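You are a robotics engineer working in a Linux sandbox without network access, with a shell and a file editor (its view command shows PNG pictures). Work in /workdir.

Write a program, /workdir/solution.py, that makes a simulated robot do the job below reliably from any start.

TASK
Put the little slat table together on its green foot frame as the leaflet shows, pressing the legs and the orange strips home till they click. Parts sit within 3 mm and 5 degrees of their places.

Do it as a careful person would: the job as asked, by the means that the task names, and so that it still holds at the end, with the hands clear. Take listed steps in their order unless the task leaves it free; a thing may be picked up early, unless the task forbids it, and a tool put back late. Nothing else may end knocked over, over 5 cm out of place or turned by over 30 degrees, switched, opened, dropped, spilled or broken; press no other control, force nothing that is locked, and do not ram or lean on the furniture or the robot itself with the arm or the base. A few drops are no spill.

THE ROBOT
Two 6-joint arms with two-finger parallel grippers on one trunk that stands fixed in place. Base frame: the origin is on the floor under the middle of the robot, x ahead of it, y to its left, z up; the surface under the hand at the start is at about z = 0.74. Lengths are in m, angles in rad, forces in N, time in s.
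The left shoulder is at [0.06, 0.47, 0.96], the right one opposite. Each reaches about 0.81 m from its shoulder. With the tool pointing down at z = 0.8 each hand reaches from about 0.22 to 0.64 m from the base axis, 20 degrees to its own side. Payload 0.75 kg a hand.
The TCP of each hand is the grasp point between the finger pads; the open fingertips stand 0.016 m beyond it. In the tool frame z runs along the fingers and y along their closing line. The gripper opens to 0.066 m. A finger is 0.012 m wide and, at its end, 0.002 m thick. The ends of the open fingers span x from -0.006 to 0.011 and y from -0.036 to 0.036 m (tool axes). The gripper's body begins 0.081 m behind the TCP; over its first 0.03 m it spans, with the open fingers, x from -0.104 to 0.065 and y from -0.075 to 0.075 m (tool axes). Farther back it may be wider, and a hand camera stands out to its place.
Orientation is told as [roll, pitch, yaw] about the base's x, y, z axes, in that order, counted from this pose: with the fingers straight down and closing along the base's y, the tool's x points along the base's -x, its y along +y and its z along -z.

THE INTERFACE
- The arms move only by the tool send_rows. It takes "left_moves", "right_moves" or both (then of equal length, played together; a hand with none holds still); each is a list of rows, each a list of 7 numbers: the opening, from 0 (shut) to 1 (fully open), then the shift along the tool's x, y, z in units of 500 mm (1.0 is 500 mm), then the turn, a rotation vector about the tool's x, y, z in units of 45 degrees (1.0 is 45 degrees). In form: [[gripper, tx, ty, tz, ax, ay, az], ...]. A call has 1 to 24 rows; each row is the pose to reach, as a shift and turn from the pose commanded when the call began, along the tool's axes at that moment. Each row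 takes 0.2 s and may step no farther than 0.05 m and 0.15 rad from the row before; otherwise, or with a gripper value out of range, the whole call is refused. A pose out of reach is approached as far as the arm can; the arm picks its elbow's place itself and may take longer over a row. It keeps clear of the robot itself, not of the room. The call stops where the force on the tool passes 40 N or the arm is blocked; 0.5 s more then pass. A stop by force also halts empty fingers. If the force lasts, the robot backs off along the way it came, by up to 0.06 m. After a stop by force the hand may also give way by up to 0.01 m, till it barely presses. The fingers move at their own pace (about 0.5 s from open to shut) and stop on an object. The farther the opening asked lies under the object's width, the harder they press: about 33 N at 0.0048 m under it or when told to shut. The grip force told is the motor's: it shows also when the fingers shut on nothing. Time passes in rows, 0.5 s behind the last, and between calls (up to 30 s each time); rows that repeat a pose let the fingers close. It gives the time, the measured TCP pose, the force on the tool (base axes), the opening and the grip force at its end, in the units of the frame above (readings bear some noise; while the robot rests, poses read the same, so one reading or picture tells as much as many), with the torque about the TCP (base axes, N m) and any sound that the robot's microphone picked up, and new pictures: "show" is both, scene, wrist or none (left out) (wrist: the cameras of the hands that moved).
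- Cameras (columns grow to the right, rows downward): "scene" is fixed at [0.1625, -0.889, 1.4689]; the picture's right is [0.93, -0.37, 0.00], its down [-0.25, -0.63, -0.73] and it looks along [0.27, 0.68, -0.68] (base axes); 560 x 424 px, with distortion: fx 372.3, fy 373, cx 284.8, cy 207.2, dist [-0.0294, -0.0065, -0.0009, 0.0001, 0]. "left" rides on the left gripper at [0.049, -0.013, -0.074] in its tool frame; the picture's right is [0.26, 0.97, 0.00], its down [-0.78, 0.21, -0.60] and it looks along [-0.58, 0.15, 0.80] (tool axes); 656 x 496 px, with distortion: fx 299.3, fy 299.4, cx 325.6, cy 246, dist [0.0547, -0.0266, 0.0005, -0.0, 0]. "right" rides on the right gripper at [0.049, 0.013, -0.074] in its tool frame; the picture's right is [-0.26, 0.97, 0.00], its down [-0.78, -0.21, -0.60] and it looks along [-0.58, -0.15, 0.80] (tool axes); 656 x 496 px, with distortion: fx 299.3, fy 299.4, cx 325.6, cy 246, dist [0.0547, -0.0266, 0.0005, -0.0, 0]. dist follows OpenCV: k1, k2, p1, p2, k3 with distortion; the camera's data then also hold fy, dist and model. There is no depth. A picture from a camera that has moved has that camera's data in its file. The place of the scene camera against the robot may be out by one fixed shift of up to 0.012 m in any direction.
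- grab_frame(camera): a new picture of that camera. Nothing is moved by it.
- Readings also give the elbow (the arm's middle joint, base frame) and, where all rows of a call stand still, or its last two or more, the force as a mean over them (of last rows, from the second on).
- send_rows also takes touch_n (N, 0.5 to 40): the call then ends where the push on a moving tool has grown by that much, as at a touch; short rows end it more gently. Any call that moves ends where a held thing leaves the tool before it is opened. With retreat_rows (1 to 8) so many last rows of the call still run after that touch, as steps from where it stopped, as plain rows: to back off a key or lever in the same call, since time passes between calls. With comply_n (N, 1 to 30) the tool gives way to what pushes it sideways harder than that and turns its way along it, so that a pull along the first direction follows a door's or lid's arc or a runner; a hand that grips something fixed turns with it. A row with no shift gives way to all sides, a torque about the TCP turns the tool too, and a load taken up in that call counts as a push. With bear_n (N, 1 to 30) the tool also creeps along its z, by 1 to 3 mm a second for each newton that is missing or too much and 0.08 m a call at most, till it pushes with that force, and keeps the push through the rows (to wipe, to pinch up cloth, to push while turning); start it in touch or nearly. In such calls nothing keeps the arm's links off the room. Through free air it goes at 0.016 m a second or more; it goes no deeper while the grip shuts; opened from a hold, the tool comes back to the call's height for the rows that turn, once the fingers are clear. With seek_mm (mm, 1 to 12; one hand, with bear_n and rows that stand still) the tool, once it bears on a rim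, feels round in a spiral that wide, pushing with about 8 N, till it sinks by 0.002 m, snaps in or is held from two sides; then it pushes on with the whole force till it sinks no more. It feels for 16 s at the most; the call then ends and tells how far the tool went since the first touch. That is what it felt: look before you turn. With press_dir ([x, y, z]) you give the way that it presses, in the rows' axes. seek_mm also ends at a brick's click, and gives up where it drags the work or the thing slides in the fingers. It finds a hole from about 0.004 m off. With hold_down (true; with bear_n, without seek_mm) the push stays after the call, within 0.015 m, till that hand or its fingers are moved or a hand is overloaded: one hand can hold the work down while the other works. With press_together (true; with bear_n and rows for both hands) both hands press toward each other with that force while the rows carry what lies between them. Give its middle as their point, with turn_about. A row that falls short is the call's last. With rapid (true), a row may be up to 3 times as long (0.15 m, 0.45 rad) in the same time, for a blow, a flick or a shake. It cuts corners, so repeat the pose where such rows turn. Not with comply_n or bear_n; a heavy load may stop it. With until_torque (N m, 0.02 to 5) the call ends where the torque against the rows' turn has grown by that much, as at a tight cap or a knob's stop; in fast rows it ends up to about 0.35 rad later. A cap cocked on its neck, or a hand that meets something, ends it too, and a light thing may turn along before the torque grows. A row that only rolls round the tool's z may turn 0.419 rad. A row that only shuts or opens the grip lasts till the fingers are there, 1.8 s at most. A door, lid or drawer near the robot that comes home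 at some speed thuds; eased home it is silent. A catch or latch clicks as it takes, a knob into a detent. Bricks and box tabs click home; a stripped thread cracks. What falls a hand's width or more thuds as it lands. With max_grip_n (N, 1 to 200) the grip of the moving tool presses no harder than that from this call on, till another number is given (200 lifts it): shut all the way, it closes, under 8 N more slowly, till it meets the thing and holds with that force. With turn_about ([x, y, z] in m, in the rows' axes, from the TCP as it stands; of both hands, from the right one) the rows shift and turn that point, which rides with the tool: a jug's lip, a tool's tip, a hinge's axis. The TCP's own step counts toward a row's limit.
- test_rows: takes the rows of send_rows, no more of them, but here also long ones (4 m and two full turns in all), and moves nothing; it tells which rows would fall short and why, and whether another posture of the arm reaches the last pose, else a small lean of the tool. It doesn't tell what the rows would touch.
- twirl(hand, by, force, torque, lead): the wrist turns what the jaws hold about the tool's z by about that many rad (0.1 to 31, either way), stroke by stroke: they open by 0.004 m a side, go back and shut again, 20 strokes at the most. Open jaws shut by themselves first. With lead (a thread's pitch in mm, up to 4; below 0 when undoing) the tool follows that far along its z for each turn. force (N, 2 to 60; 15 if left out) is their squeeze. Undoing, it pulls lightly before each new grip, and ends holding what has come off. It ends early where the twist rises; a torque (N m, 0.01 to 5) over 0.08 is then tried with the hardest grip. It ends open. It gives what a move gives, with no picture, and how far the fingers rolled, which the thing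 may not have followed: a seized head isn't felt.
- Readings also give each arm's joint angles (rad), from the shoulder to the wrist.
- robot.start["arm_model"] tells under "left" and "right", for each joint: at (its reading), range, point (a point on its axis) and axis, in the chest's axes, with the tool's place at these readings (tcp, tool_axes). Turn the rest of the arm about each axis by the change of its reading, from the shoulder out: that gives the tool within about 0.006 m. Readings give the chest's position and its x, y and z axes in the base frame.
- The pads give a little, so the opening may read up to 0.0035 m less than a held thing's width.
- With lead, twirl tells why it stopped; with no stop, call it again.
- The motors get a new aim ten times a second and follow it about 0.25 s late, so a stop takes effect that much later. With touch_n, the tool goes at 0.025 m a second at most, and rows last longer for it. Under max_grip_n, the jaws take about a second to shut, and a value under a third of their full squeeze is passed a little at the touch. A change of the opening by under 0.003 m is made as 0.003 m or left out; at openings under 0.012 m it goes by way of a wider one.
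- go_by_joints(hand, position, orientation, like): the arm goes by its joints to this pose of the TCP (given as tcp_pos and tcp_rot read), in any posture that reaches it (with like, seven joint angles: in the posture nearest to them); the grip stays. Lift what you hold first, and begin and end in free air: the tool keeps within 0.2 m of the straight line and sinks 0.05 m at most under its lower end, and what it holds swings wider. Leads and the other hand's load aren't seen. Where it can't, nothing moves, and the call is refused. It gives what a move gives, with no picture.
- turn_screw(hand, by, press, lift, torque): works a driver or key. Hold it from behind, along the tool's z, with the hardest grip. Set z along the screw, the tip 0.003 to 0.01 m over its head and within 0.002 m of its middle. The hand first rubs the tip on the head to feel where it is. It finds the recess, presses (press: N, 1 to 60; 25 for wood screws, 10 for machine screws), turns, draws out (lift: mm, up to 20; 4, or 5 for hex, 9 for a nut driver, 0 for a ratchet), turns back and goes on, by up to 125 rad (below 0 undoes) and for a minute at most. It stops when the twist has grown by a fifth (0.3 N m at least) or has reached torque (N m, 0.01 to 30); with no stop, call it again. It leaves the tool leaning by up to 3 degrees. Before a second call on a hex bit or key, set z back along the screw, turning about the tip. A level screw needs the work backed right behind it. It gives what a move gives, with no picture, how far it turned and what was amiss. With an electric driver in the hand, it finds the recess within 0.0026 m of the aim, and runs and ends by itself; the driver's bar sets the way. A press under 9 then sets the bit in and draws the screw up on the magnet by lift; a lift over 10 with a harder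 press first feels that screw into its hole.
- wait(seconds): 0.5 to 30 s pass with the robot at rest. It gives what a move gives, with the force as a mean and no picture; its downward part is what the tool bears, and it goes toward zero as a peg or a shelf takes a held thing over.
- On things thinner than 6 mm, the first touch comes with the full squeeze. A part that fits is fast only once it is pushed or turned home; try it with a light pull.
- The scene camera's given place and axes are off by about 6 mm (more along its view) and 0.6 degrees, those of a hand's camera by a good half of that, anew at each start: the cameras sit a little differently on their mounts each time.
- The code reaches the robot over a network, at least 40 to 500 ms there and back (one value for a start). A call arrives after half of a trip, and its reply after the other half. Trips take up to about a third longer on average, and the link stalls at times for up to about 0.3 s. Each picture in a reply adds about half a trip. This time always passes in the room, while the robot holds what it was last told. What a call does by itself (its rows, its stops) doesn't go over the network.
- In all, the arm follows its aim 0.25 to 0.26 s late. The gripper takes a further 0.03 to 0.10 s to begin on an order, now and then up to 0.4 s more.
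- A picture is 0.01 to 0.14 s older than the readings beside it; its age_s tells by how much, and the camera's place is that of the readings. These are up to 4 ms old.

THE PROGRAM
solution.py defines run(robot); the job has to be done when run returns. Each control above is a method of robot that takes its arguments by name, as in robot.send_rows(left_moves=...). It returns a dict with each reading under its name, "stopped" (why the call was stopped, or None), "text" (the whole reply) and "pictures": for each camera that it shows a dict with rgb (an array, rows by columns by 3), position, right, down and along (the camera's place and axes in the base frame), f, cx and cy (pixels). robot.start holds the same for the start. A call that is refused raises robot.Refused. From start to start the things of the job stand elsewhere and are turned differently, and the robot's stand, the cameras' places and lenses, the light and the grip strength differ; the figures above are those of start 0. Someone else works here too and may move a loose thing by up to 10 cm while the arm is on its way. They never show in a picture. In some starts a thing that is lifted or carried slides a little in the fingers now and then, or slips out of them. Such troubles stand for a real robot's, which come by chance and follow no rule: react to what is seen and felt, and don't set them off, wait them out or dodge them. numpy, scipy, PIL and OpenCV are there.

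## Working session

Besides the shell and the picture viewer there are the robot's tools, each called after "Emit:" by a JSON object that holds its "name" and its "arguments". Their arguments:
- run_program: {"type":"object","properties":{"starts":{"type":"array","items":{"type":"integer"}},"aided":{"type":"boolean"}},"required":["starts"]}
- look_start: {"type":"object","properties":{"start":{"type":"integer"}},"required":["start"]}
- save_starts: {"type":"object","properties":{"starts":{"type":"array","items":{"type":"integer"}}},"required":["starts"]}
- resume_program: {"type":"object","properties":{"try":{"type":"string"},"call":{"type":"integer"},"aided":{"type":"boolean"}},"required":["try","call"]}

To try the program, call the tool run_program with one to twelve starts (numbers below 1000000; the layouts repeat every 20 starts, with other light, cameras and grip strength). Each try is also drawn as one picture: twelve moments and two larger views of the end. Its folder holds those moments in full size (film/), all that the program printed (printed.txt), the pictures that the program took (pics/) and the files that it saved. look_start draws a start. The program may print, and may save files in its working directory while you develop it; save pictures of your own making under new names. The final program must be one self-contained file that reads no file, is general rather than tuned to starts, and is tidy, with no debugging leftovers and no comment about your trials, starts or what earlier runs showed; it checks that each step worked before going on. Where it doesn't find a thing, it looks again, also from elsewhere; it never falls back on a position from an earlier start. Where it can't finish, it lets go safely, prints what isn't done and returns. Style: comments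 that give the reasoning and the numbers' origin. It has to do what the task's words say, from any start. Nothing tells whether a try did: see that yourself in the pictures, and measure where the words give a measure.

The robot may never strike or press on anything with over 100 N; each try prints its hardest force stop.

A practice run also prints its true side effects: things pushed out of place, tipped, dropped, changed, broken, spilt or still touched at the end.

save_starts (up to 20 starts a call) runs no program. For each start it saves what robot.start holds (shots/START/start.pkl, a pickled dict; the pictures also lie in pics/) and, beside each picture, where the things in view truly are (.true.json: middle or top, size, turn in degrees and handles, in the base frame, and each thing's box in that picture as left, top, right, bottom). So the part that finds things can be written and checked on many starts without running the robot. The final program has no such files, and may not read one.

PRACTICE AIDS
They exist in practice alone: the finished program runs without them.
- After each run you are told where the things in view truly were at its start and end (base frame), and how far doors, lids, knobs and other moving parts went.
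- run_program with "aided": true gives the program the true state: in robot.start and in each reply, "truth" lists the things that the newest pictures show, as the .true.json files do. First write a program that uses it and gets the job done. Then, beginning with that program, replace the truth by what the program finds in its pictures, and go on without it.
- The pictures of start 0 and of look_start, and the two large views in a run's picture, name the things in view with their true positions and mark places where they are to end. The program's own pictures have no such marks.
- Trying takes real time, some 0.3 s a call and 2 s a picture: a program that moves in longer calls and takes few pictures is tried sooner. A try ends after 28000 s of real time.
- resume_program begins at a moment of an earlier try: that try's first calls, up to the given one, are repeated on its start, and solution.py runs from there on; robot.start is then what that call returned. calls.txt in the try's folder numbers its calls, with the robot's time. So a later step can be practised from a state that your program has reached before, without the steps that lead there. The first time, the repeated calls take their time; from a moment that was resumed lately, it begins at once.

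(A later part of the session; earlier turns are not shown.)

```bash
cd /workdir/dev; cat p/a_geo* p/b_shapes* p/c_vision*
```

```text
import itertools
import re
from contextlib import suppress
from dataclasses import dataclass, replace

import cv2
import numpy as np
from scipy.spatial import ConvexHull
from scipy.spatial.transform import Rotation

MM = 0.001
DEG = np.pi / 180
AXES = np.eye(3)


class Trouble(Exception):
    """A step did not work."""


class BaseLost(Trouble):
    """What a part is to be put on is not where it was."""


# ---------------------------------------------------------------- poses (4 x 4 matrices)

def pose(rotation=AXES, position=(0, 0, 0)):
    out = np.eye(4)
    out[:3, :3], out[:3, 3] = rotation, position
    return out


def about_y(angle):
    c, s = np.cos(angle), np.sin(angle)
    return np.array([[c, 0, s], [0, 1, 0], [-s, 0, c]])


def about_z(angle):
    c, s = np.cos(angle), np.sin(angle)
    return np.array([[c, -s, 0], [s, c, 0], [0, 0, 1]])


def at(x=0.0, y=0.0, z=0.0, yaw=0.0):
    return pose(about_z(yaw), (x, y, z))


def inverse(a):
    return pose(a[:3, :3].T, -a[:3, :3].T @ a[:3, 3])


def carry(a, points):
    return np.asarray(points) @ a[:3, :3].T + a[:3, 3]


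def twist(six):
    """The pose made of a shift and a rotation vector."""
    return pose(cv2.Rodrigues(np.array(six[3:6], float))[0], six[:3])


def untwist(a):
    return np.r_[a[:3, 3], Rotation.from_matrix(a[:3, :3]).as_rotvec()]


def gap(a, b):
    """Shift and turn that lead from pose a to pose b, along the base's axes."""
    return untwist(pose(b[:3, :3] @ a[:3, :3].T, b[:3, 3] - a[:3, 3]))


def heading(a):
    return np.arctan2(a[1, 0], a[0, 0])


def levelled(a):
    return at(*a[:3, 3], heading(a))


def ramp(value, low, high):
    return np.clip((value - low) / (high - low), 0, 1)


# ---------------------------------------------------------------- shapes
# A model is a list of shapes. A shape tells the edges it shows to an eye, where a sight line runs
# through it, and how far points lie from it, all in its own frame. An edge is (points, direction
# along it, direction out of the shape, cue, size); the cue names what tells inside from outside.

def circle(angles):
    out = np.c_[np.cos(angles), np.sin(angles), np.zeros(len(angles))]
    return out, np.c_[-out[:, 1], out[:, 0], out[:, 2]]


@dataclass(frozen=True)
class Box:
    """Stands on its pose, centred in x and y."""
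    place: np.ndarray
    size: tuple
    cue: str = ""
    rounding: float = 0.0

    def corners(self):
        x, y, z = self.size
        return np.array([[-x / 2, -y / 2, 0], [x / 2, y / 2, z]])

    def edges(self, eye):
        ends = self.corners()
        faces = (eye < ends[0], eye > ends[1])
        for along, i, j in ((0, 1, 2), (1, 0, 2)):
            count = max(10, int(self.size[along] / (4 * MM)))
            for side, top in itertools.product((0, 1), (0, 1)):
                if not (faces[side][i] or faces[top][j]):
                    continue
                points = np.empty((count, 3))
                points[:, along] = np.linspace(ends[0, along] + 3 * MM, ends[1, along] - 3 * MM, count)
                points[:, i], points[:, j] = ends[side, i], ends[top, j]
                out = AXES[i] * (2 * side - 1) + AXES[j] * (2 * top - 1)
                if faces[side][i] and faces[top][j]:
                    # The crease between the lit top and a side: a rounded one shows at its middle.
                    yield points - 0.3 * self.rounding * out, AXES[along], out * [1, 1, -1], "crease", 3 * MM
                else:
                    graze = np.cross(AXES[along], points[0] - eye)
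                    graze *= np.sign(graze @ out) / np.linalg.norm(graze)
                    # A lower edge lies in the thing's own shadow: it is trusted only when it is
                    # seen so steeply that the side above it shrinks to a line.
                    cue = self.cue if top or abs(graze[2]) < 0.12 else "under " + self.cue
                    yield points + self.rounding * (graze - out), AXES[along], out, cue, 1.0

    def crossing(self, eye, rays):
        inset = 0.3 * MM + self.rounding / 2
        low, high = self.corners()
        a, b = (low + inset - eye) / rays, (high - inset - eye) / rays
        return np.minimum(a, b).max(1), np.maximum(a, b).min(1)

    def distance(self, points):
        low, high = self.corners()
        over = np.maximum(low - points, points - high)
        return np.linalg.norm(np.maximum(over, 0), axis=-1) + np.minimum(over.max(-1), 0)


@dataclass(frozen=True)
class Post:
    """An upright cylinder that stands on its pose. Its top may be chamfered."""
    place: np.ndarray
    radius: float
    height: float
    cue: str = ""
    chamfer: tuple = (0.0, 0.0)  # radius lost, height lost

    def edges(self, eye):
        away = np.hypot(eye[0], eye[1])
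        front, half = np.arctan2(eye[1], eye[0]), np.arccos(min(1, self.radius / away))
        shaft = self.height - self.chamfer[1]
        if away > 2 * self.radius:
            heights = np.linspace(0, shaft, 2 + max(4, int(shaft / (3 * MM))))[1:-1, None] * AXES[2]
            for out in circle(front + np.array([-half, half]))[0]:
                yield self.radius * out + heights, AXES[2], out, self.cue, self.radius / 2
        if self.cue != "metal":
            # Of a chamfered top, the rim that reaches farther from the eye makes the outline.
            steep = self.chamfer[0] * eye[2] > self.chamfer[1] * away
            radius, z = (self.radius, shaft) if steep else (self.radius - self.chamfer[0], self.height)
            out, along = circle(front + np.pi + np.linspace(-1, 1, 9))
            yield radius * out + z * AXES[2], along, out, self.cue, self.radius / 4

    def crossing(self, eye, rays):
        inset = 0.3 * MM + self.chamfer[0] / 2
        a, b = (rays[:, :2] ** 2).sum(1), rays[:, :2] @ eye[:2]
        root = np.sqrt(np.maximum(b * b - a * (eye[:2] @ eye[:2] - (self.radius - inset) ** 2), 0))
        low, high = (0.3 * MM - eye[2]) / rays[:, 2], (self.height - inset - eye[2]) / rays[:, 2]
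        return (np.maximum((-b - root) / a, np.minimum(low, high)),
                np.minimum((-b + root) / a, np.maximum(low, high)))

    def distance(self, points):
        radial = np.hypot(points[..., 0], points[..., 1]) - self.radius
        upright = np.maximum(-points[..., 2], points[..., 2] - self.height)
        return np.hypot(np.maximum(radial, 0), np.maximum(upright, 0)) + np.minimum(np.maximum(radial, upright), 0)


@dataclass(frozen=True)
class Ring:
    """A level circle: the rim of a hole, or the bright top of a peg or of a leg's shoulder."""
    place: np.ndarray
    radius: float
    cue: str

    def edges(self, eye):
        if eye[2] > 0.25 * np.linalg.norm(eye):
            out, along = circle(np.linspace(0, 2 * np.pi, 16, endpoint=False))
            yield self.radius * out, along, out, self.cue, min(self.radius, 4 * MM)


def moved(model, by):
    return [replace(shape, place=by @ shape.place) for shape in model]


def solids(model):
    return [shape for shape in model if not isinstance(shape, Ring)]


def unseen(model, eye, points):
    """Which points the model hides from the eye."""
    hidden = np.zeros(len(points), bool)
    for shape in solids(model):
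        into = inverse(shape.place)
        origin = carry(into, eye)
        enter, leave = shape.crossing(origin, carry(into, points) - origin + 1e-9)
        hidden |= (enter < leave) & (enter < 1) & (leave > 0)
    return hidden


def outline(model, eye):
    """All edge samples that face the eye, as arrays in the model's frame."""
    columns = [[], [], [], [], []]
    for shape in model:
        if shape.cue:
            turn = shape.place[:3, :3].T
            for points, along, out, cue, size in shape.edges(carry(inverse(shape.place), eye)):
                spread = np.zeros_like(points)
                items = (carry(shape.place, points), (along + spread) @ turn, (out + spread) @ turn,
                         [cue] * len(points), [size] * len(points))
                for column, item in zip(columns, items):
                    column.append(item)
    return [np.concatenate(column) for column in columns]


def clearance(points, model):
    """Least distance between the points (last but one axis) and the model."""
    return np.min([shape.distance(carry(inverse(shape.place), points)).min(-1) for shape in solids(model)], axis=0)


# ---------------------------------------------------------------- pictures
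# Colour cues run from 0 to 1. Pictures are first scaled so that the table is a neutral grey of 150;
# then the parts show as about: green (90, 170, 115), orange (245, 145, 95), pale wood (245, 210, 145)
# and dark wood (150, 115, 98). Strong light washes orange and pale wood out till they look alike,
# so in a search both count as "warm", and size tells them apart.

def saturation(c):
    return (c[..., 0] - c[..., 2]) / (c[..., 0] + 8)


def redness(c):
    return (c[..., 0] - c[..., 1]) / (c[..., 0] + 8)


def brightness(c):
    return np.log(c.mean(-1) + 10)


def green(c):
    return ramp((c[..., 1] - np.maximum(c[..., 0], 0.9 * c[..., 2])) / (c[..., 1] + 12), 0.08, 0.24)


def warm(c):
    return ramp((c[..., 1] - c[..., 2]) / (c[..., 1] + 8) + 0.25 * np.log((c[..., 0] + 1) / 150), 0.18, 0.27)


def brown(c):
    return ramp(redness(c), 0.05, 0.14) * (1 - warm(c))


CUES = {
    "green": green,
    "orange": lambda c: ramp(saturation(c), 0.15, 0.45) * ramp(redness(c), 0.05, 0.28) + 1.5 * np.log(c[..., 0] + 10),
    "pale": lambda c: 0.8 * ramp(saturation(c), 0.05, 0.30) + 1.2 * brightness(c),
    "brown": lambda c: ramp(saturation(c), 0.0, 0.25),
    "crease": lambda c: 2 * brightness(c),
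    "bright": lambda c: 1.5 * brightness(c),
    "hole": lambda c: -1.5 * brightness(c),
    "black": lambda c: -1.5 * brightness(c) - green(c),
    "finger": lambda c: -1.5 * brightness(c) - 2 * np.ptp(c, axis=-1) / (c.max(-1) + 20),
}


class Picture:
    def __init__(self, data):
        rgb = np.asarray(data["rgb"], np.float32)
        # Much of any picture is grey table, which shows the camera's exposure and colour cast.
        sample = rgb[::4, ::4].reshape(-1, 3)
        grey = sample[(np.ptp(sample, axis=1) < 0.25 * sample.max(1)) & (sample.max(1) > 70) & (sample.max(1) < 245)]
        level = grey.mean(1, keepdims=True)
        self.rgb = rgb * 150 / np.median(grey / level * np.percentile(level, 60), axis=0).astype(np.float32) if len(grey) else rgb
        self.focal = np.array([data["f"], data.get("fy", data["f"])])
        self.centre = np.array([data["cx"], data["cy"]])
        self.dist = np.array(data.get("dist", np.zeros(5)), float)
        self.covered = np.zeros(self.rgb.shape[:2], np.uint8)

    def project(self, points):
        """Pixels of points given in the camera's frame; what lies outside the view stays outside."""
        xy = np.clip(points[..., :2] / np.maximum(points[..., 2:], 1e-3), -1.6, 1.6)
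        x, y = xy[..., 0], xy[..., 1]
        k1, k2, p1, p2, k3 = self.dist
        square = np.minimum(x * x + y * y, 2.2)
        gain = 1 + square * (k1 + square * (k2 + square * k3))
        return np.stack([x * gain + 2 * p1 * x * y + p2 * (square + 2 * x * x),
                         y * gain + 2 * p2 * x * y + p1 * (square + 2 * y * y)], -1) * self.focal + self.centre

    def colours(self, pixels):
        return cv2.remap(self.rgb, pixels.astype(np.float32), None, cv2.INTER_LINEAR, borderMode=cv2.BORDER_REPLICATE)

    def shows(self, points):
        """Which points lie inside the picture and are not covered."""
        limit = np.array(self.covered.shape[::-1]) - 4
        pixels = self.project(points)
        index = np.clip(pixels, 0, limit).astype(int)
        return ((points[..., 2] > 0.02) & (pixels > 3).all(-1) & (pixels < limit).all(-1)
                & (self.covered[index[..., 1], index[..., 0]] == 0))

    def cover(self, corners):
        """Leaves out of account what lies behind the convex body with these corners (camera's frame)."""
        share = np.linspace(0, 1, 9)[:, None, None, None]
        points = (corners[:, None] * share + corners[None] * (1 - share)).reshape(-1, 3)
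        points = points[points[:, 2] > 0.004]
        if len(points):
            pixels = points[:, :2] / points[:, 2:] * self.focal * 1.015 + self.centre  # 1.015: the lens's mean bulge
            hull = cv2.convexHull(np.round(pixels).astype(np.int32))
            cv2.fillConvexPoly(self.covered, hull, 1)
            cv2.polylines(self.covered, [hull], True, 1, 9)

    def steps(self, pixels, normals, cues, reach):
        """The three likeliest edges on each pixel's normal, as offsets and merits (0 to 1)."""
        span = np.arange(-reach - 4, reach + 4.01, 0.5)
        line = pixels[:, None] + span[None, :, None] * normals[:, None]
        aside = 0.8 * (normals[:, ::-1] * [-1, 1])[:, None]
        profile = (self.colours(line) + self.colours(line + aside) + self.colours(line - aside)) / 3

        def slide(values, kernel):
            return cv2.filter2D(values, -1, np.array([kernel], np.float32), borderType=cv2.BORDER_REPLICATE)

        # The cue says whether a step goes the right way; the colour's slope says exactly where it is.
        rightness = np.ones(profile.shape[:2], np.float32)
        for cue in set(cues) - {"metal"}:
            inside = CUES[cue.split()[-1]](profile[cues == cue])
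            rightness[cues == cue] = slide(inside, [0.5] * 4 + [0] * 3 + [-0.5] * 4)
        slope = np.linalg.norm(slide(profile, np.array([-1, -2, -1.5, 0, 1.5, 2, 1]) / 4.5), axis=-1)
        before, here, after = slope[:, 6:-8], slope[:, 7:-7], slope[:, 8:-6]
        offsets = span[7:-7] + 0.5 * np.clip(0.5 * (before - after) / np.minimum(before - 2 * here + after, -1e-6), -0.5, 0.5)
        peak = (here > before) & (here >= after) & (here > 3)  # under 3 grey levels it is grain
        merits = peak * np.clip(rightness[:, 7:-7], 0, 1) * here / (here + 8)
        best = np.argsort(-merits * np.exp(-0.5 * (offsets / reach) ** 2), axis=1)[:, :3]
        return np.take_along_axis(offsets, best, 1), np.take_along_axis(merits, best, 1)


@dataclass
class Fit:
    pose: np.ndarray         # of the model, in the camera's frame
    information: np.ndarray  # what the picture alone tells of a twist of that pose
    points: np.ndarray       # the edge samples in view, in the model's frame
    along: np.ndarray        # their directions
    found: np.ndarray        # which of them lie on an edge of the picture

    def counts(self):
        """How many samples were found and how many are in view, for each axis that edges run along."""
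        axis = np.abs(self.along).argmax(1)
        return np.bincount(axis, self.found, 3), np.bincount(axis, minlength=3)

    def shares(self):
        found, count = self.counts()
        return found / (count + 2)

    def share(self):
        """The part of the samples that was found. A bar's sides fit wherever it is slid along them,
        so its few crosswise edges have to count about as much."""
        found, count = self.counts()
        return np.average(found / (count + 2), weights=np.minimum(count, 12) + 1e-9)


def fit_edges(picture, samples, guess, sigma, reach):
    """Moves a model till its edges lie on the picture's. `samples` gives the edge samples for an
    eye, `sigma` how far `guess` may be off (m and rad, model's axes), `reach` the first search (px)."""
    offset, prior = np.zeros(6), np.diag(np.asarray(sigma, float) ** -2)
    while True:
        last = reach <= 2
        current = guess @ twist(offset)
        edges = samples(inverse(current)[:3, 3])
        seen = carry(current, edges[0])
        use = picture.shows(seen) & (np.maximum(edges[4] * picture.focal[0] / np.abs(seen[:, 2]), 3) >= reach)
        if reach < 6:
            use &= ~np.char.startswith(edges[3], "under") | (edges[3] == "under orange")
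        points, along, out, cues = (column[use] for column in edges[:4])
        if len(points) < 6:
            if last:
                return Fit(current, np.zeros((6, 6)), points, along, np.zeros(len(points), bool))
            reach = max(2, reach / 2)
            continue
        pixels = picture.project(seen[use])
        normals = (picture.project(carry(current, points + 1e-4 * along)) - pixels)[:, ::-1] * [-1, 1]
        outward = picture.project(carry(current, points + 1e-4 * out)) - pixels
        normals *= (np.sign((normals * outward).sum(1)) / (np.linalg.norm(normals, axis=1) + 1e-12))[:, None]
        offsets, merits = picture.steps(pixels, normals, cues, reach)

        def across(six):
            return ((picture.project(carry(guess @ twist(six), points)) - pixels) * normals).sum(1)

        slopes = np.stack([(across(offset + 1e-6 * unit) - across(offset)) / 1e-6 for unit in np.eye(6)], 1)
        for width in np.array([0.6, 0.45, 0.3, 0.25, 0.25]) * reach:
            misses = across(offset)[:, None] - offsets
            weights = merits / (1 + (misses / width) ** 2) ** 2
            pick = weights.argmax(1)[:, None]
            miss, weight, merit = (np.take_along_axis(a, pick, 1)[:, 0] for a in (misses, weights, merits))
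            weight = weight / max(1, reach / 4) ** 2  # a sample counts as good to about 1 px at the end
            information = slopes.T @ (slopes * weight[:, None])
            offset = offset - np.linalg.solve(information + prior, slopes.T @ (weight * miss) + prior @ offset)
        if last:
            return Fit(guess @ twist(offset), information, points, along, (np.abs(miss) < 1) & (merit > 0.15))
        reach = max(2, reach / 2)


def fit_model(picture, model, guess, sigma, reach, screens=()):
    """Fits a model; `screens` are further shapes, in its frame, that may hide it."""
    def samples(eye):
        edges = outline(model, eye)
        free = ~unseen([*model, *screens], eye, edges[0])
        return [column[free] for column in edges]

    return fit_edges(picture, samples, guess, sigma, reach)


def best_fit(picture, model, guess, sigma, reaches, screens=(), shifts=()):
    """A wide search can be led astray by neighbouring edges: it has to fit clearly better than a
    narrow one. Small features cannot be searched widely at all; for them, narrow searches are
    started from the guess moved by each of the `shifts`."""
    best = None
    for shift, reach in [(at(), reach) for reach in reaches] + [(at(*shift), 8) for shift in shifts]:
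        fit = fit_model(picture, model, guess @ shift, sigma, reach, moved(screens, inverse(shift)))
        if best is None or fit.share() > best.share() + 0.05:
            best = fit
    return best


class TopView:
    """Pictures laid onto a level plane, for finding things by their colour and footprint."""
    CELL = 3 * MM

    def __init__(self, pictures, x_range, y_range, z):
        self.xs, self.ys = np.arange(*x_range, self.CELL), np.arange(*y_range, self.CELL)
        grid = np.stack(np.meshgrid(self.xs, self.ys, [z], indexing="ij"), -1)[:, :, 0]
        self.rgb = np.zeros(grid.shape, np.float32)
        sharpest = np.zeros(grid.shape[:2])
        for picture in pictures:
            camera = picture.arm.camera(picture)
            seen = carry(inverse(camera), grid)
            sharpness = picture.shows(seen) * (camera[2, 3] - z) / np.linalg.norm(seen, axis=-1) ** 3
            better = sharpness > sharpest
            self.rgb[better] = picture.colours(picture.project(seen))[better]
            sharpest = np.maximum(sharpest, sharpness)
        self.known = (sharpest > 0).astype(np.float32)
        self.z = z

    def cells(self, place, model, margin):
        grid = np.stack(np.meshgrid(self.xs, self.ys, [0.0], indexing="ij"), -1)
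        return clearance(grid, footprint(moved(model, place))) < margin

    def strike_out(self, place, model):
        """What has been recognised is no evidence for anything else."""
        self.rgb[self.cells(place, model, 5 * MM)] = 128

    def find(self, model, cue, step=2 * DEG):
        """The best place for the model's footprint and its score: 1 when it is wholly seen and filled
        with the colour, and a 9 mm band along its sides and across its ends is free of it."""
        colour = cue(self.rgb) * self.known
        steps = np.arange(-54, 55) * self.CELL
        grid = np.stack(np.meshgrid(steps, steps, [0.0], indexing="ij"), -1)

        def mean_over(values, cells):
            return cv2.filter2D(values, -1, (cells / cells.sum()).astype(np.float32), borderType=cv2.BORDER_CONSTANT)

        best = (-np.inf, None)
        for yaw in np.arange(0, np.pi, step):
            local = carry(at(yaw=-yaw), grid)
            away, length = clearance(local, footprint(model)), np.abs(local[:, :, 0, 0])
            inside, band = away < -0.5 * MM, (away > 3 * MM) & (away < 12 * MM)
            ends = band & (length > length[inside].max() + 4 * MM) & (np.abs(local[:, :, 0, 1]) < 9 * MM)
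            score = mean_over(2 * colour - self.known, inside) - mean_over(colour, band) - 0.5 * mean_over(colour, ends)
            i, j = np.unravel_index(score.argmax(), score.shape)
            if score[i, j] > best[0]:
                best = (float(score[i, j]), at(self.xs[i], self.ys[j], 0, yaw))
        return best


def footprint(model):
    """The model's boxes, drawn out far up and down."""
    return [Box(at(z=-2 - box.place[2, 3]) @ levelled(box.place), (*box.size[:2], 4.0)) for box in model if isinstance(box, Box)]
```

```bash
cd /workdir/dev; cat p/d_parts.py p/e_arm.py
```

```text
# ---------------------------------------------------------------- the kit
# Sizes as measured in close-up pictures. Each part's frame lies in the middle of its underside,
# with x along its length; the foot frame's x runs along its crossbar.

TABLE = 0.74
BAR_X, SOCKET_Y = 0.095, 0.068
PEGS = (np.arange(6) - 2.5) * 0.034
SOCKET_TOP = 0.034
LEG_BODY, SPIGOT = 0.090, 0.012
LEG_SEAT = 0.012
RAIL_SEAT = LEG_SEAT + LEG_BODY
RAIL_BODY, PEG = 0.0146, 0.0134
SLAT_BODY = 0.008
REST_TOP = TABLE + 0.012

FRAME = [Box(at(), (2 * BAR_X, 0.022, 0.012), "green", 2 * MM)]
for _x in (-BAR_X, BAR_X):
    FRAME.append(Box(at(_x), (0.026, 0.200, 0.012), "green", 2 * MM))
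    for _y in (-SOCKET_Y, SOCKET_Y):
        FRAME.append(Post(at(_x, _y, 0.012), 0.012, SOCKET_TOP - 0.012, "black"))
        FRAME.append(Ring(at(_x, _y, SOCKET_TOP), 0.0087, "hole"))
LEG = [Post(at(), 0.008, LEG_BODY, "metal"), Ring(at(z=LEG_BODY), 0.008, "bright"),
       Post(at(z=LEG_BODY), 0.005, SPIGOT, "black", (1.6 * MM, 3.3 * MM))]
RAIL = [Box(at(), (0.204, 0.022, RAIL_BODY), "green")]
RAIL += [Ring(at(x, 0, RAIL_BODY), 0.0058, "hole") for x in (-SOCKET_Y, SOCKET_Y)]
RAIL += [Post(at(x, 0, RAIL_BODY), 0.003, PEG, "", (1.2 * MM, 4 * MM)) for x in PEGS]
RAIL += [Ring(at(x, 0, RAIL_BODY + PEG), 0.0018, "bright") for x in PEGS]
STRIP = [Box(at(), (0.204, 0.018, 0.012), "orange")]
HOLDER = [Box(at(), (0.200, 0.055, 0.026), "pale")]
SLAT_REST = [Box(at(), (0.136, 0.290, 0.012))]
HOLDER_HOLES = (-0.075, -0.025, 0.025, 0.075)


def slat(cue):
    return [Box(at(), (0.240, 0.030, SLAT_BODY), cue)] + [Ring(at(x, 0, SLAT_BODY), 0.0038, "hole") for x in (-BAR_X, BAR_X)]


# ---------------------------------------------------------------- the arms
# Link lengths and joint ranges are those of the robot's arm model; the ranges keep a little spare.

UPPER_ARM = np.array([0.05955, 0, 0.3])
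FOREARM, HAND = 0.3, 0.1997
JOINT_LOW = np.array([-2.6, -1.5, 0.36, -2.6, 0.25, -2.98])
JOINT_HIGH = np.array([2.6, 1.17, 2.75, 2.6, 2.12, 2.98])
OPENING = 0.066
CRUISE = 0.94  # with the TCP this high, a carried part clears all that stands on the table by 2 cm
FINGERS_DOWN = np.diag([-1.0, 1.0, -1.0])

# Measured by moving each joint to and fro in small steps, and by pressing on the table:
PLAY = np.array([5.5, 13.5, 8, 3.5, 2.5, 6.5]) * 1e-3  # half the band in which friction holds a joint, rad
SAG = np.array([0, 18, 7, 0, 1.5, 0]) * 1e-3           # middle of that band (reading less command), rad
SCATTER = np.array([1.3, 2.5, 4.0]) * 1e-3             # how unevenly the three big joints step, rad
STIFFNESS = np.array([150, 270, 200, 40, 60, 8.0])     # N m per rad

# How well a pose is to be met (m and rad, along the goal's axes).
ROUGHLY = np.array([3 * MM, 2 * MM, 3 * MM, 0.02, 0.02, 0.015])
CLOSELY = np.array([2 * MM, 1 * MM, 0.7 * MM, 0.008, 0.006, 0.008])

# The finger's outline as the hand's camera sees it: x, y (outward from its pad) and z in the tool
# frame, mm. Each edge is start, end and the direction out of the finger.
FINGER_EDGES = np.array([[[7.0, 0, 16.2], [0.0, 0, 16.2], [0, 0, 1]],
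                         [[-2.1, 0.2, 14.4], [-16.4, 4.1, -25.4], [-1, 0, 0]],
                         [[8.7, 3.4, 14.0], [15.3, 17.0, -18.2], [1, 1, 0.5]]]) * MM
FINGER_BODIES = [np.array(corners) * MM for corners in (
    [[8.3, 0, 16.2], [8.3, 2.5, 16.2], [-1.5, 0, 16.2], [-1.5, 2.5, 16.2],
     [21, 7, -45], [21, 29, -45], [-27, 7, -55], [-27, 30, -55]],
    [[x, y, z] for x, z in ((17, -27), (26, -38), (29, -46), (29, -56), (10, -56)) for y in (5.5, 27)],
    [[x, y, z] for x in (-30, 25) for y in (6, 30) for z in (-50, -80)])]
PAD = np.array([3.4, 0, 16.2]) * MM  # middle of the fingertips' end, tool frame


def forward(shoulder, q):
    upper = about_z(q[0]) @ about_y(q[1])
    fore = upper @ about_y(q[2])
    tool = fore @ about_z(q[3]) @ about_y(q[4]) @ about_z(q[5])
    return pose(tool, shoulder + upper @ UPPER_ARM + FOREARM * fore[:, 2] + HAND * tool[:, 2])


def backward(shoulder, tools):
    """Joint angles (elbow up) for one tool pose or an array of them. Beyond reach, the elbow's
    angle runs on below its range."""
    wrist = tools[..., :3, 3] - HAND * tools[..., :3, 2] - shoulder
    x, y, z = np.moveaxis(wrist, -1, 0)
    upper, crank = np.linalg.norm(UPPER_ARM), np.arctan2(UPPER_ARM[0], UPPER_ARM[2])
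    cosine = (x * x + y * y + z * z - upper ** 2 - FOREARM ** 2) / (2 * upper * FOREARM)
    bend = np.arccos(np.clip(cosine, -1, 1))
    turn = np.arctan2(y, x)
    lean = np.arctan2(np.hypot(x, y), z) - np.arctan2(FOREARM * np.sin(bend), upper + FOREARM * np.cos(bend)) - crank
    slope = lean + bend + crank
    fore = Rotation.from_euler("ZY", np.stack([turn, slope], -1).reshape(-1, 2)).as_matrix()
    hand = np.swapaxes(fore.reshape(tools.shape[:-2] + (3, 3)), -1, -2) @ tools[..., :3, :3]
    return np.stack([turn, lean, bend + crank - np.maximum(cosine - 1, 0), np.arctan2(hand[..., 1, 2], hand[..., 0, 2]),
                     np.arccos(np.clip(hand[..., 2, 2], -1, 1)), np.arctan2(hand[..., 2, 1], -hand[..., 2, 0])], -1)


def jacobian(function, q):
    here = function(q)
    return np.stack([gap(here, function(q + 1e-6 * unit)) / 1e-6 for unit in np.eye(len(q))], 1)


def tool_at(position, yaw=0.0, tilt=0.0):
    """Fingers down and closing across the heading `yaw`, then swung forward by `tilt`."""
    return pose(about_z(yaw) @ about_y(-tilt) @ FINGERS_DOWN, position)


def between(a, b, share):
    step = gap(a, b) * share
    return pose(twist(step)[:3, :3] @ a[:3, :3], a[:3, 3] + step[:3])


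class Arm:
    """One arm with its camera. Poses given to it and by it are true ones, unless they are called aims."""

    def __init__(self, robot, side):
        self.robot, self.side = robot, side
        self.sign = 1 if side == "left" else -1
        self.shoulder = np.array([0.06, 0.47 * self.sign, 0.96])
        # What the readings get wrong: six joint zeros, a twist of the tool, the shoulder's place.
        self.errors = np.zeros(15)
        # The hand's camera in the tool frame, from the robot's data sheet till the fingers tell better.
        s = self.sign
        axes = np.array([[0.2562 * s, 0.9666, 0], [-0.7758, 0.2056 * s, -0.5966], [-0.5767, 0.1528 * s, 0.8025]])
        self.eye = pose(Rotation.from_matrix(axes.T).as_matrix(), (0.0487, -0.0128 * s, -0.0738))
        self.sag, self.band = SAG.copy(), PLAY.copy()
        self.opening, self.snapped = OPENING, False
        self.read(robot.start)
        self.aim, self.aim_known = forward(self.shoulder, self.q - self.sag), False

    # -- what the arm knows of itself

    def read(self, reply):
        """The joint angles and the TCP are read with separate noise, so both are merged."""
        def reading(name):
            return np.array(reply[f"{self.side}_{name}"])

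        self.reply = reply
        for sound in re.findall("snap|click|pop", str(reply.get("heard"))):
            self.snapped = sound != "pop"  # a catch pops when it lets go again
        q = reading("joint angles")[[0, 1, 3, 4, 5, 6]] * [-self.sign, 1, 1, -self.sign, 1, -self.sign]
        tcp = pose(Rotation.from_euler("xyz", reading("tcp_rot")).as_matrix() @ FINGERS_DOWN, reading("tcp_pos"))
        weights = np.array([3.5] * 3 + [1] * 3)  # noise: 0.16 mm and 0.55 mrad, against 0.55 mrad a joint
        slopes = jacobian(lambda a: forward(self.shoulder, a), q) * weights[:, None]
        miss = gap(forward(self.shoulder, q), tcp) * weights
        self.q = q + np.linalg.solve(slopes.T @ slopes + np.eye(6), slopes.T @ miss)
        self.width = float(reading("gripper_width"))
        self.force = np.array(reply.get(f"{self.side}_mean force", reading("ft_force")))

    def tool(self, q=None, errors=None):
        q, errors = self.q if q is None else q, self.errors if errors is None else errors
        return forward(self.shoulder + errors[12:], q + errors[:6]) @ twist(errors[6:12])

    def joints_for(self, tools):
        return backward(self.shoulder + self.errors[12:], tools @ inverse(twist(self.errors[6:12]))) - self.errors[:6]

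    def spare(self, tools):
        """How far, in rad, the tightest joint is from the end of its range."""
        q = self.joints_for(tools)
        return np.minimum(q - JOINT_LOW, JOINT_HIGH - q).min(-1)

    # -- seeing

    def picture(self):
        reply = self.robot.grab_frame(camera=self.side)
        self.read({**self.reply, "heard": None, **reply})
        picture = Picture(reply["pictures"][self.side])
        picture.arm, picture.q, picture.width = self, self.q, self.width
        return self.mask(picture)

    def mask(self, picture):
        picture.covered[:] = 0
        for body, side in itertools.product(FINGER_BODIES, (-1, 1)):
            picture.cover(carry(inverse(self.eye), (body + [0, picture.width / 2, 0]) * [1, side, 1]))
        return picture

    def camera(self, picture):
        return self.tool(picture.q) @ self.eye

    def viewpoint(self, point, yaw, tilt, distance, ahead=20 * DEG):
        """The tool pose that shows the point `ahead` of the fingers' direction. Up to about
        24 degrees the picture is free of the fingers."""
        seen = self.eye[:3, 3] * [1, 0, 1] + distance * np.array([-np.sin(ahead), 0, np.cos(ahead)])
        return tool_at(point, yaw, tilt) @ at(*-seen)

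    def bearing(self, point):
        return np.arctan2(point[1] - self.shoulder[1], point[0] - self.shoulder[0])

    def find_eye(self, pictures):
        """The camera sits some millimetres off its stated place; the fingers' outline shows where."""
        columns = [[], [], []]
        for (start, end, out), side in itertools.product(FINGER_EDGES, (-1, 1)):
            points = np.linspace(start, end, 10 if start[2] == end[2] else 30) + [0, pictures[0].width / 2, 0]
            for column, item in zip(columns, (points, (end - start) * 20, out / MM)):
                column.append(np.broadcast_to(item, points.shape) * [1, side, 1])
        edges = [np.vstack(column) for column in columns]
        edges += [np.full(len(edges[0]), "finger"), np.ones(len(edges[0]))]
        fits = []
        for picture in pictures:
            picture.covered[:] = 0
            fits.append(fit_edges(picture, lambda eye: edges, inverse(self.eye), [4 * MM] * 3 + [0.006] * 3, 40))
        good = sorted((fit for fit in fits if fit.share() > 0.6), key=Fit.share)[-3:]
        if not good:
            raise Trouble(f"the {self.side} camera does not show its fingers clearly")
        self.eye = self.eye @ twist(np.median([untwist(inverse(fit.pose @ self.eye)) for fit in good], axis=0))
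        for picture in pictures:
            self.mask(picture)

    # -- moving

    def call(self, control, **arguments):
        try:
            self.read(getattr(self.robot, control)(**arguments))
        except self.robot.Refused as refusal:
            raise Trouble(f"the robot refused a move: {refusal}") from refusal

    def play(self, aims):
        """Sends aims as rows. Returns why the robot stopped, if it did."""
        for first in range(0, len(aims), 24):
            batch = aims[first:first + 24]
            scale = np.array([0.5] * 3 + [np.pi / 4] * 3)
            rows = [[self.opening / OPENING, *map(float, untwist(inverse(self.aim) @ aim) / scale)] for aim in batch]
            self.call("send_rows", **{f"{self.side}_moves": rows}, show="none")
            self.aim = batch[-1]
            if self.reply["stopped"] or "out of reach" in self.reply["text"]:
                # The robot has put its aim about where the tool is, without telling exactly where.
                self.aim, self.aim_known = forward(self.shoulder, self.q), False
                return self.reply["stopped"] or "out of reach"
        return None

    def learn_aim(self):
        """Makes the robot's aim known again by giving it outright. Only for free air."""
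        turn = Rotation.from_matrix(self.aim[:3, :3] @ FINGERS_DOWN).as_euler("xyz")
        self.call("go_by_joints", hand=self.side, position=self.aim[:3, 3].tolist(), orientation=turn.tolist(),
                  like=list(self.reply[f"{self.side}_joint angles"]))
        self.aim_known = not self.reply["stopped"]

    def command(self, goals, pace):
        """Goes through joint commands in rows of at most `pace` m and 0.13 rad."""
        previous, aims = backward(self.shoulder, self.aim), []
        for goal in goals:
            fine = [forward(self.shoulder, q) for q in np.linspace(previous, goal, 9)]
            size = np.array([untwist(inverse(a) @ b) for a, b in zip(fine, fine[1:])]) * 8
            count = int(np.ceil(max(np.linalg.norm(size[:, :3], axis=1).max() / pace,
                                    np.linalg.norm(size[:, 3:], axis=1).max() / 0.13, 1)))
            aims += [forward(self.shoulder, q) for q in np.linspace(previous, goal, count + 1)[1:]]
            previous = goal
        return self.play(aims)

    def drive(self, waypoints, pace=0.03, free=True):
        """Goes through joint angles, as they will read. Each command leads by the band of friction on
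        the side toward which the joint moves. A move through free air teaches band and sag."""
        ways = np.tanh(np.diff([self.q, *waypoints], axis=0) / 0.0015)
        stop = self.command(waypoints - self.sag + self.band * ways, pace)
        log("  drive", self.side, len(waypoints), self.q, (self.q - backward(self.shoulder, self.aim)) * 1000, ways[-1], fine=2)
        if stop:
            raise Trouble(f"the {self.side} arm stopped: {stop}")
        if free:
            error = np.clip(self.q - waypoints[-1], -0.012, 0.012) * np.abs(ways[-1]) * [1, 1, 1, 0.5, 0.5, 0.7]
            self.sag += 0.35 * error
            self.band = np.clip(self.band - 0.2 * error * ways[-1], 0.4 * PLAY, 2 * PLAY)

    def press(self, point, forces):
        """Presses straight down at a point of the tool's frame, harder and harder till something
        snaps. Aiming deeper would not do: the soft joints would push as much sideways. So each
        joint's command leads by just the torque that the force takes of it."""
        start = self.q
        leads = -jacobian(lambda q: self.tool(q) @ at(*point), start)[2] / STIFFNESS
        for force in forces:
            if self.force[2] > 34:  # at 40 N the robot would stop
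                break
            caught = self.snapped  # after the snap, one more push seats the part fully
            stop = self.command([start - self.sag + force * leads + self.band * np.tanh(force * leads / 0.01)], 0.012)
            log("push", force, gap(self.tool(start), self.tool())[:3] * 1000, self.force)
            if stop or caught:
                break
        self.drive([self.q], 0.003, free=False)

    def line(self, start, goal, pace=0.03):
        size = gap(start, goal)
        count = int(np.ceil(max(np.linalg.norm(size[:3]) / (0.95 * pace), np.linalg.norm(size[3:]) / 0.12, 1)))
        tools = np.array([between(start, goal, k / count) for k in range(1, count + 1)])
        # High up and far out the arm cannot hold the tool upright: it is drawn in toward the shoulder.
        for tool in tools:
            inward = (self.shoulder - tool[:3, 3]) * [1, 1, 0]
            for _ in range(40):
                if self.joints_for(tool)[2] > JOINT_LOW[2] - 0.02:
                    break
                tool[:3, 3] += 2 * MM * inward / np.linalg.norm(inward)
        return list(self.joints_for(tools))

    def glide(self, *goals, pace=0.03, free=True):
        """Straight lines through the goals."""
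        stations = [self.tool(), *goals]
        self.drive([q for a, b in zip(stations, goals) for q in self.line(a, b, pace)], pace, free)

    def travel(self, goal, held=None):
        """Up to cruising height, across by the joints, and down to the goal. What is held stays level."""
        def raised(tool):
            return at(z=max(0, CRUISE - tool[2, 3])) @ tool

        if not self.aim_known:
            self.glide(raised(self.tool()))
            self.learn_aim()
        up = self.line(self.tool(), raised(self.tool()))
        down = self.line(goal, raised(goal))[::-1] + [self.joints_for(goal)]
        across = []
        for q in np.linspace(up[-1], down[0], 2 + int(np.abs(down[0] - up[-1]).max() / 0.3))[1:-1]:
            middle = self.tool(q)
            if held is not None and self.joints_for(levelled(middle @ held) @ inverse(held))[4] < JOINT_HIGH[4]:
                middle = levelled(middle @ held) @ inverse(held)
            across.append(self.line(middle, raised(middle))[-1])
        self.drive(up + across + down)

    def grip(self, opening):
        self.opening = float(np.clip(opening, 0, OPENING))
        self.play([self.aim])

    def holds(self, width):
        """The pads give, so the opening reads about 1 mm under the width."""
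        return abs(self.width - width + 1 * MM) < 3 * MM

    def miss(self, goal, held=np.eye(4)):
        """How far the goal lies from the frame `held` (given in the tool's), along the goal's axes."""
        return np.kron(np.eye(2), goal[:3, :3].T) @ gap(self.tool() @ held, goal)

    def nudge(self, goal, held, tolerance, free=True):
        """One small step toward the goal. The big joints step unevenly, so each is left held by its
        friction unless moving it promises to do better than the wrist alone can."""
        slopes = np.kron(np.eye(2), goal[:3, :3].T) @ jacobian(lambda q: self.tool(q) @ held, self.q) / tolerance[:, None]
        miss = self.miss(goal, held) / tolerance
        choices = []
        for big in itertools.product((False, True), repeat=3):
            moving = np.array(big + (True,) * 3)
            step = np.zeros(6)
            step[moving] = np.linalg.lstsq(slopes[:, moving], miss, rcond=None)[0]
            spread = ((slopes[:, :3] * SCATTER * big) ** 2).sum()
            choices.append((((miss - slopes @ step) ** 2).sum() + spread, moving, step))
        _, moving, step = min(choices, key=lambda choice: choice[0])
        wanted = self.q + step / max(1, np.abs(step).max() / 0.08)
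        self.drive([wanted], 0.01, free)
        log("  nudge", moving[:3] * 1, "step", step * 1000, "err", (self.q - wanted) * 1000, "miss", self.miss(goal, held) * 1000, fine=1)

    def settle(self, goal, tolerance, held=np.eye(4), tries=8):
        """Nudges, in free air, till the miss is within the tolerance (m and rad, along the goal's axes)."""
        if self.spare(goal @ inverse(held)) < -0.02:
            raise Trouble(f"the {self.side} arm does not reach that far")
        for _ in range(tries):
            if (np.abs(self.miss(goal, held)) < tolerance).all():
                return
            self.nudge(goal, held, tolerance)
            if self.force[2] > 20:  # friction alone shows as up to 15 N
                raise Trouble(f"the {self.side} hand has met something")


def calibrate(arms, sightings):
    """Adjusts the arms' errors and the things' places to sightings (arm, picture, fit, thing).
    The things lie level at known heights."""
    pictures = list(dict.fromkeys(picture for _, picture, _, _ in sightings))
    things = list(dict.fromkeys(thing for *_, thing in sightings))
    # Unknowns and their spreads. Joint zeros are off by a few degrees, the tool and the shoulder by
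    # millimetres, each picture has a small error of its own, and a thing may be anywhere.
    spreads = ([(arm, [0.015] * 3 + [0.04] * 3 + [1.5 * MM] * 3 + [0.004] * 3 + [8 * MM, 3 * MM, 2 * MM]) for arm in arms]
               + [(picture, [0.3 * MM] * 3 + [0.002] * 3) for picture in pictures] + [(thing, [1.0] * 3) for thing in things])
    ends = np.cumsum([len(spread) for _, spread in spreads])
    columns = {key: slice(end - len(spread), end) for (key, spread), end in zip(spreads, ends)}
    prior = np.concatenate([spread for _, spread in spreads]) ** -2
    floor = np.diag([0.3 * MM, 0.3 * MM, 1 * MM, 0.02, 0.006, 0.002]) ** 2  # what the models' errors leave of a fit

    slopes, roots = np.zeros((len(sightings), 6, ends[-1])), []
    for slope, (arm, picture, fit, thing) in zip(slopes, sightings):
        inward = np.kron(np.eye(2), thing.place[:3, :3].T)
        slope[:, columns[arm]] = inward @ jacobian(lambda errors: arm.tool(picture.q, errors) @ arm.eye @ fit.pose, arm.errors)
        slope[:, columns[picture]] = slope[:, columns[arm]][:, 6:12]
        slope[:, columns[thing]] = -np.eye(6)[:, [0, 1, 5]]
        roots.append(np.linalg.cholesky(np.linalg.inv(np.linalg.inv(fit.information + np.eye(6)) + floor)).T)
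    slopes, trust = roots @ slopes, np.ones(len(sightings))
    for _ in range(6):
        misses = np.array([root @ untwist(inverse(thing.place) @ arm.camera(picture) @ fit.pose)
                           for root, (arm, picture, fit, thing) in zip(roots, sightings)])
        weighted, pull = (slopes * trust[:, None, None]).reshape(-1, ends[-1]), np.zeros(ends[-1])
        pull[:15 * len(arms)] = np.concatenate([arm.errors for arm in arms])
        step = -np.linalg.solve(weighted.T @ slopes.reshape(-1, ends[-1]) + np.diag(prior), weighted.T @ misses.ravel() + prior * pull)
        for arm in arms:
            arm.errors = arm.errors + step[columns[arm]]
        for thing in things:
            x, y, yaw = step[columns[thing]]
            thing.place = thing.place @ at(x, y, 0, yaw)
        off = np.linalg.norm(misses + slopes @ step, axis=1)
        trust = 1 / (1 + (off / 3) ** 2)  # a sighting over three standard deviations off counts little
```

```bash
cd /workdir/dev; cat p/f_plan.py
```

```text
# ---------------------------------------------------------------- holds and places

def lattice(*ranges):
    return np.array(list(itertools.product(*(np.linspace(a, b, 2 + int((b - a) / 20)) for a, b in ranges)))) * MM


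# The hand behind its fingers, in the tool frame (mm): slider, the housing opposite the camera, camera, wrist.
HAND_POINTS = np.vstack([lattice((-25, 25), (-75, 75), (-100, -81)), lattice((-104, -20), (-30, 30), (-113, -95)),
                         lattice((25, 70), (-30, 30), (-98, -60)), lattice((-35, 35), (-35, 35), (-240, -130))[::2]])
FINGER_POINTS = np.vstack([np.linspace(FINGER_BODIES[0][:4], FINGER_BODIES[0][4:], 9).reshape(-1, 3), FINGER_BODIES[1]])
# The slab that carries the arms overhangs the table's near edge.
PLATFORM_EDGE = 0.175
PLATFORM = [Box(at(PLATFORM_EDGE - 0.2), (0.4, 1.22, 0.84))]
# The room that the finished table takes up.
FINISHED = [Box(at(), (0.240, 0.204, RAIL_SEAT + RAIL_BODY + SLAT_BODY + 0.012))]


def holds(places, tilts, depth):
    """Tool poses in a part's frame, each with a cost. `places` are the fingertips' (x, z, cost); with
    `depth`, z is that of the fingertips' lowest corner. The camera sees best with little tilt."""
    return [(tool_at((x, 0, z + depth * abs(np.sin(tilt * DEG))), 0, tilt * DEG) @ at(*-PAD), cost + (tilt / 30) ** 2)
            for x, z, cost in places for tilt in tilts]


@dataclass(frozen=True, eq=False)
class Kind:
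    name: str
    model: list
    cue: object
    level: float   # of its underside, where it is laid out
    width: float   # between the fingers
    holds: list
    entry: float = 0.0  # how far above its seat it can first touch
    depth: float = 0.0  # how much lower it is let go
    span: float = 0.0   # from its middle to its outer holes
    turns: tuple = (0, np.pi)  # about z, that leave it looking the same

    @property
    def holes(self):
        return np.array([[-self.span, 0, 0], [self.span, 0, 0]])


# Long parts are held toward the camera's end, so that this end is in the picture (it shows 54 mm
# behind the TCP). The fingertips stay 1.5 to 3 mm above the underside. A leg is held at half height.
TILTS, TIP = range(-10, 36, 5), 4.9 * MM
DETOUR = 9  # the cost of laying a part elsewhere first; for that, any hold along it will do


def bar_holds(best, second, z):
    anywhere = [(x, z, DETOUR + 10 * abs(x)) for x in np.linspace(-0.075, 0.075, 7)]
    return holds([(best, z, 0), (second, z, 0.5)], TILTS, TIP) + holds(anywhere, range(-20, 41, 10), TIP)


SLAT_HOLDS = bar_holds(-0.068, -0.056, 1.5 * MM)
FOOT = Kind("foot frame", FRAME, green, TABLE, 0.022, holds([(0, 2.5 * MM, 0), (-0.02, 2.5 * MM, 0.7), (-0.04, 2.5 * MM, 2)], TILTS, TIP))
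LEGS = Kind("leg", LEG, None, TABLE + 0.006, 0.016, holds([(0, 0.048, 0), (0, 0.058, 0.4)], range(0, 41, 5), 0), SOCKET_TOP - LEG_SEAT, 8 * MM, 0, tuple(np.arange(0, 360, 15) * DEG))
RAILS = Kind("rail", RAIL, green, TABLE, 0.022, bar_holds(-0.050, -0.034, 3 * MM), SPIGOT, 8 * MM, SOCKET_Y)
STRIPS = Kind("strip", STRIP, warm, TABLE, 0.018, bar_holds(-0.060, -0.050, 3 * MM), PEG - SLAT_BODY, 4 * MM, PEGS[-1])
PALE_SLATS = Kind("pale slat", slat("pale"), warm, REST_TOP, 0.030, SLAT_HOLDS, PEG, 7 * MM, BAR_X)
DARK_SLATS = Kind("dark slat", slat("brown"), brown, REST_TOP, 0.030, SLAT_HOLDS, PEG, 7 * MM, BAR_X)
LEG_HOLDER = Kind("leg holder", HOLDER, warm, TABLE, 0.055, [])

# The leaflet's steps in their order: what goes where, in the foot frame's frame.
STEPS = [(LEGS, [at(x, y, LEG_SEAT) for x in (-BAR_X, BAR_X) for y in (-SOCKET_Y, SOCKET_Y)]),
         (RAILS, [at(x, 0, RAIL_SEAT, np.pi / 2) for x in (-BAR_X, BAR_X)]),
         (DARK_SLATS, [at(0, y, RAIL_SEAT + RAIL_BODY) for y in PEGS[[0, -1]]]),
         (PALE_SLATS, [at(0, y, RAIL_SEAT + RAIL_BODY) for y in PEGS[1:-1]]),
         (STRIPS, [at(x, 0, RAIL_SEAT + RAIL_BODY + SLAT_BODY, np.pi / 2) for x in (-BAR_X, BAR_X)])]
MARGIN = 7 * MM  # between an open finger and the part


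@dataclass(eq=False)
class Thing:
    kind: Kind
    place: np.ndarray = None  # where it lies, or where it was taken from
    held: np.ndarray = None   # its pose in the tool's frame while it is in a hand

    def shapes(self):
        return moved(self.kind.model, self.place)


def others(things, but):
    return [shape for thing in things if thing not in but for shape in thing.shapes()]


def tools_for(kind, places):
    """Tool poses that hold the part at the places, by [place, hold, turn]."""
    return (np.reshape(places, (-1, 1, 1, 4, 4)) @ np.array([at(yaw=turn) for turn in kind.turns])
            @ np.array([hold for hold, _ in kind.holds])[:, None])


def reach_costs(arm, tools):
    """Nothing with the joints well within their ranges, also 4 cm higher up; infinite beyond them."""
    spare = np.minimum(arm.spare(tools), arm.spare(at(z=0.04) @ tools) + 0.04)
    twisted = (arm.joints_for(tools)[..., 5] / 2.5) ** 2
    return np.where(spare > 0.05, 3 * np.exp(-np.maximum(spare, 0) / 0.12), np.inf) + twisted


def with_room(costs, kind, tools, obstacles):
    """Adds nothing where the open hand is well clear of the obstacles, and infinity where it is not clear."""
    costs, possible = costs.copy(), np.isfinite(costs)
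    if possible.any():
        finger, tools = FINGER_POINTS + [0, kind.width / 2 + MARGIN, 0], tools[possible]
        for points, least in ((np.vstack([finger, finger * [1, -1, 1]]), 2 * MM), (HAND_POINTS, 10 * MM)):
            room = clearance(points @ np.swapaxes(tools[:, :3, :3], 1, 2) + tools[:, None, :3, 3], obstacles) - least
            costs[possible] += np.where(room > 0, 2 * np.exp(-np.maximum(room, 0) / least), np.inf)
    return costs


def hold_costs(arm, kind, place, obstacles):
    """The cost of each hold and turn on a part at this place."""
    tools = tools_for(kind, place)[0]
    return with_room(reach_costs(arm, tools), kind, tools, [*PLATFORM, *obstacles])


def carry_costs(kind, pick_costs, place_costs):
    """The cost of each hold, with the part turned the best way at either end."""
    return pick_costs.min(-1) + place_costs.min(-1) + [cost for _, cost in kind.holds]


def rim(model, spacing=0.012):
    """Points round the model's boxes."""
    points = []
    for box in model:
        if isinstance(box, Box):
            corners = np.array([[-1, -1, 0], [1, -1, 0], [1, 1, 0], [-1, 1, 0], [-1, -1, 0]]) * box.size / 2
            for a, b in zip(corners, corners[1:]):
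                points.append(carry(box.place, np.linspace(a, b, 2 + int(np.linalg.norm(b - a) / spacing))))
    return np.vstack(points)


def spread_out(points, places):
    return points @ np.swapaxes(places[:, :3, :3], 1, 2) + places[:, None, :3, 3]


class Ground:
    """The part of the table that is known to be there and free of strange things: what the kit's
    parts enclose as they are laid out, and 15 mm more, but for the rest under the six slats."""

    def __init__(self, things):
        self.sides = ConvexHull(rim(others(things, []))[:, :2]).equations
        self.slots = np.array([thing.place for thing in things if thing.kind.level == REST_TOP])
        along = np.angle(np.sum([np.exp(2j * heading(slot)) for slot in self.slots])) / 2
        self.rest = footprint(moved(SLAT_REST, at(*self.slots[:, :3, 3].mean(0), along)))

    def free(self, model, places):
        """Those of the places at which the model would lie flat on the table."""
        corners = spread_out(rim(model, 1), places)
        places = places[(corners[..., :2] @ self.sides[:, :2].T + self.sides[:, 2] < 15 * MM).all((-1, -2))]
        return places[clearance(spread_out(rim(model), places), self.rest) > 8 * MM]


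def choose_site(arms, frame, things, ground):
    """Where to build the table. Both arms must reach every seat, and each part has to be taken from
    beside the growing table. Returns the foot frame's place, and the rails and strips in its way."""
    right, left = arms
    bars = [thing for thing in things if thing.kind in (RAILS, STRIPS)]
    sites = np.array([at(x, y, TABLE, yaw * DEG) for x in np.arange(0.32, 0.50, 0.012)
                      for y in np.arange(-0.17, 0.09, 0.012) for yaw in range(90, 181, 10)])
    sites = np.concatenate([[frame.place], ground.free(FRAME, sites)])
    edge = spread_out(rim(FINISHED), sites)
    sites = sites[clearance(edge, footprint([*PLATFORM, *others(things, bars)])) > 12 * MM]
    loads = []  # for each rail, slat and strip: the costs of taking it, and by site those of seating it
    for kind, seats in STEPS[1:]:
        arm = right if kind in (RAILS, STRIPS) else left
        direct = replace(kind, holds=[(hold, cost) for hold, cost in kind.holds if cost < DETOUR])
        placing = np.max([reach_costs(arm, tools_for(direct, sites @ seat)).min(-1, keepdims=True) for seat in seats], axis=0)
        around = [thing for thing in things if thing.kind is not LEGS]
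        loads += [(thing, direct, hold_costs(arm, direct, thing.place, others(around, [thing])), placing) for thing in things if thing.kind is kind]
    from_holder = np.max([reach_costs(right, tools_for(LEGS, thing.place)[0]).min(-1, keepdims=True) for thing in things if thing.kind is LEGS], axis=0)
    best = (np.inf, None, None)
    bounds = sum(placing.min((1, 2)) for *_, placing in loads)
    for k in np.argsort(bounds):
        total, in_way, table = bounds[k], [], moved(FINISHED, sites[k])
        for thing, kind, picking, placing in loads:
            if total >= best[0]:
                break
            costs, room = picking + placing[k], clearance(rim(thing.shapes()), footprint(table))
            if room < 0.12:
                costs = with_room(costs, kind, tools_for(kind, thing.place)[0], table)
            cost = carry_costs(kind, costs, np.zeros(1)).min() - placing[k].min()
            if cost > DETOUR - 1 or room < 8 * MM:
                in_way.append(thing)
                cost = DETOUR if thing in bars else 3 * DETOUR
            total += cost
        if total < best[0]:
            sockets = reach_costs(right, tools_for(LEGS, sites[k] @ np.array(STEPS[0][1])))
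            total += carry_costs(LEGS, from_holder, sockets).min(-1).sum()
        if total < best[0] and not np.allclose(sites[k], frame.place):
            around = others(things, in_way)
            total += min(carry_costs(FOOT, hold_costs(arm, FOOT, frame.place, around), hold_costs(arm, FOOT, sites[k], around)).min()
                         for arm in arms)
        best = min(best, (total, sites[k], in_way), key=lambda choice: choice[0])
    if best[1] is not None:
        log("site", len(sites), round(best[0], 1))
        return best[1:]
    raise Trouble("there is no room to build the table")


def choose_spot(arms, thing, seats, now, later, ground):
    """Where to lay a part so that it can be taken from there to the seats. `now` and `later` are what
    stands about when it is laid down and when it is taken up again."""
    kind = thing.kind
    spots = np.array([at(x, y, TABLE, yaw * DEG) for x in np.arange(0.2, 0.62, 0.015)
                      for y in np.arange(-0.55, 0.55, 0.015) for yaw in range(0, 180, 15)])
    spots = np.array([*ground.free(kind.model, spots), *(ground.slots if kind.level == REST_TOP else ())]).reshape(-1, 4, 4)
    spots = spots[clearance(spread_out(rim(kind.model), spots), footprint([*PLATFORM, *now, *later])) > 12 * MM]
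    if not len(spots):
        raise Trouble(f"there is no room to lay the {kind.name} aside")
    tools = tools_for(kind, spots)
    reaching = [reach_costs(arm, tools) for arm in arms]
    picking = [hold_costs(arm, kind, thing.place, now) for arm in arms]
    placing = [reach_costs(arm, tools_for(kind, seats)).min(-1, keepdims=True).max(0) for arm in arms]

    def trip(one_end, other_end):
        return np.min([carry_costs(kind, a, b).min(-1) for a, b in zip(one_end, other_end)], axis=0)

    bounds, best = trip(picking, reaching) + trip(reaching, placing), (np.inf, None)
    for k in np.argsort(bounds)[:600]:
        if bounds[k] >= best[0]:
            break
        laying, taking = ([with_room(costs[k], kind, tools[k], [*PLATFORM, *around]) for costs in reaching] for around in (now, later))
        best = min(best, (trip(picking, laying) + trip(taking, placing), spots[k]), key=lambda choice: choice[0])
    if best[1] is None:
        raise Trouble(f"the {kind.name} cannot be brought within reach")
    log("spot", len(spots), round(best[0], 1), best[1][:2, 3] * 1000)
    return best[1]
```

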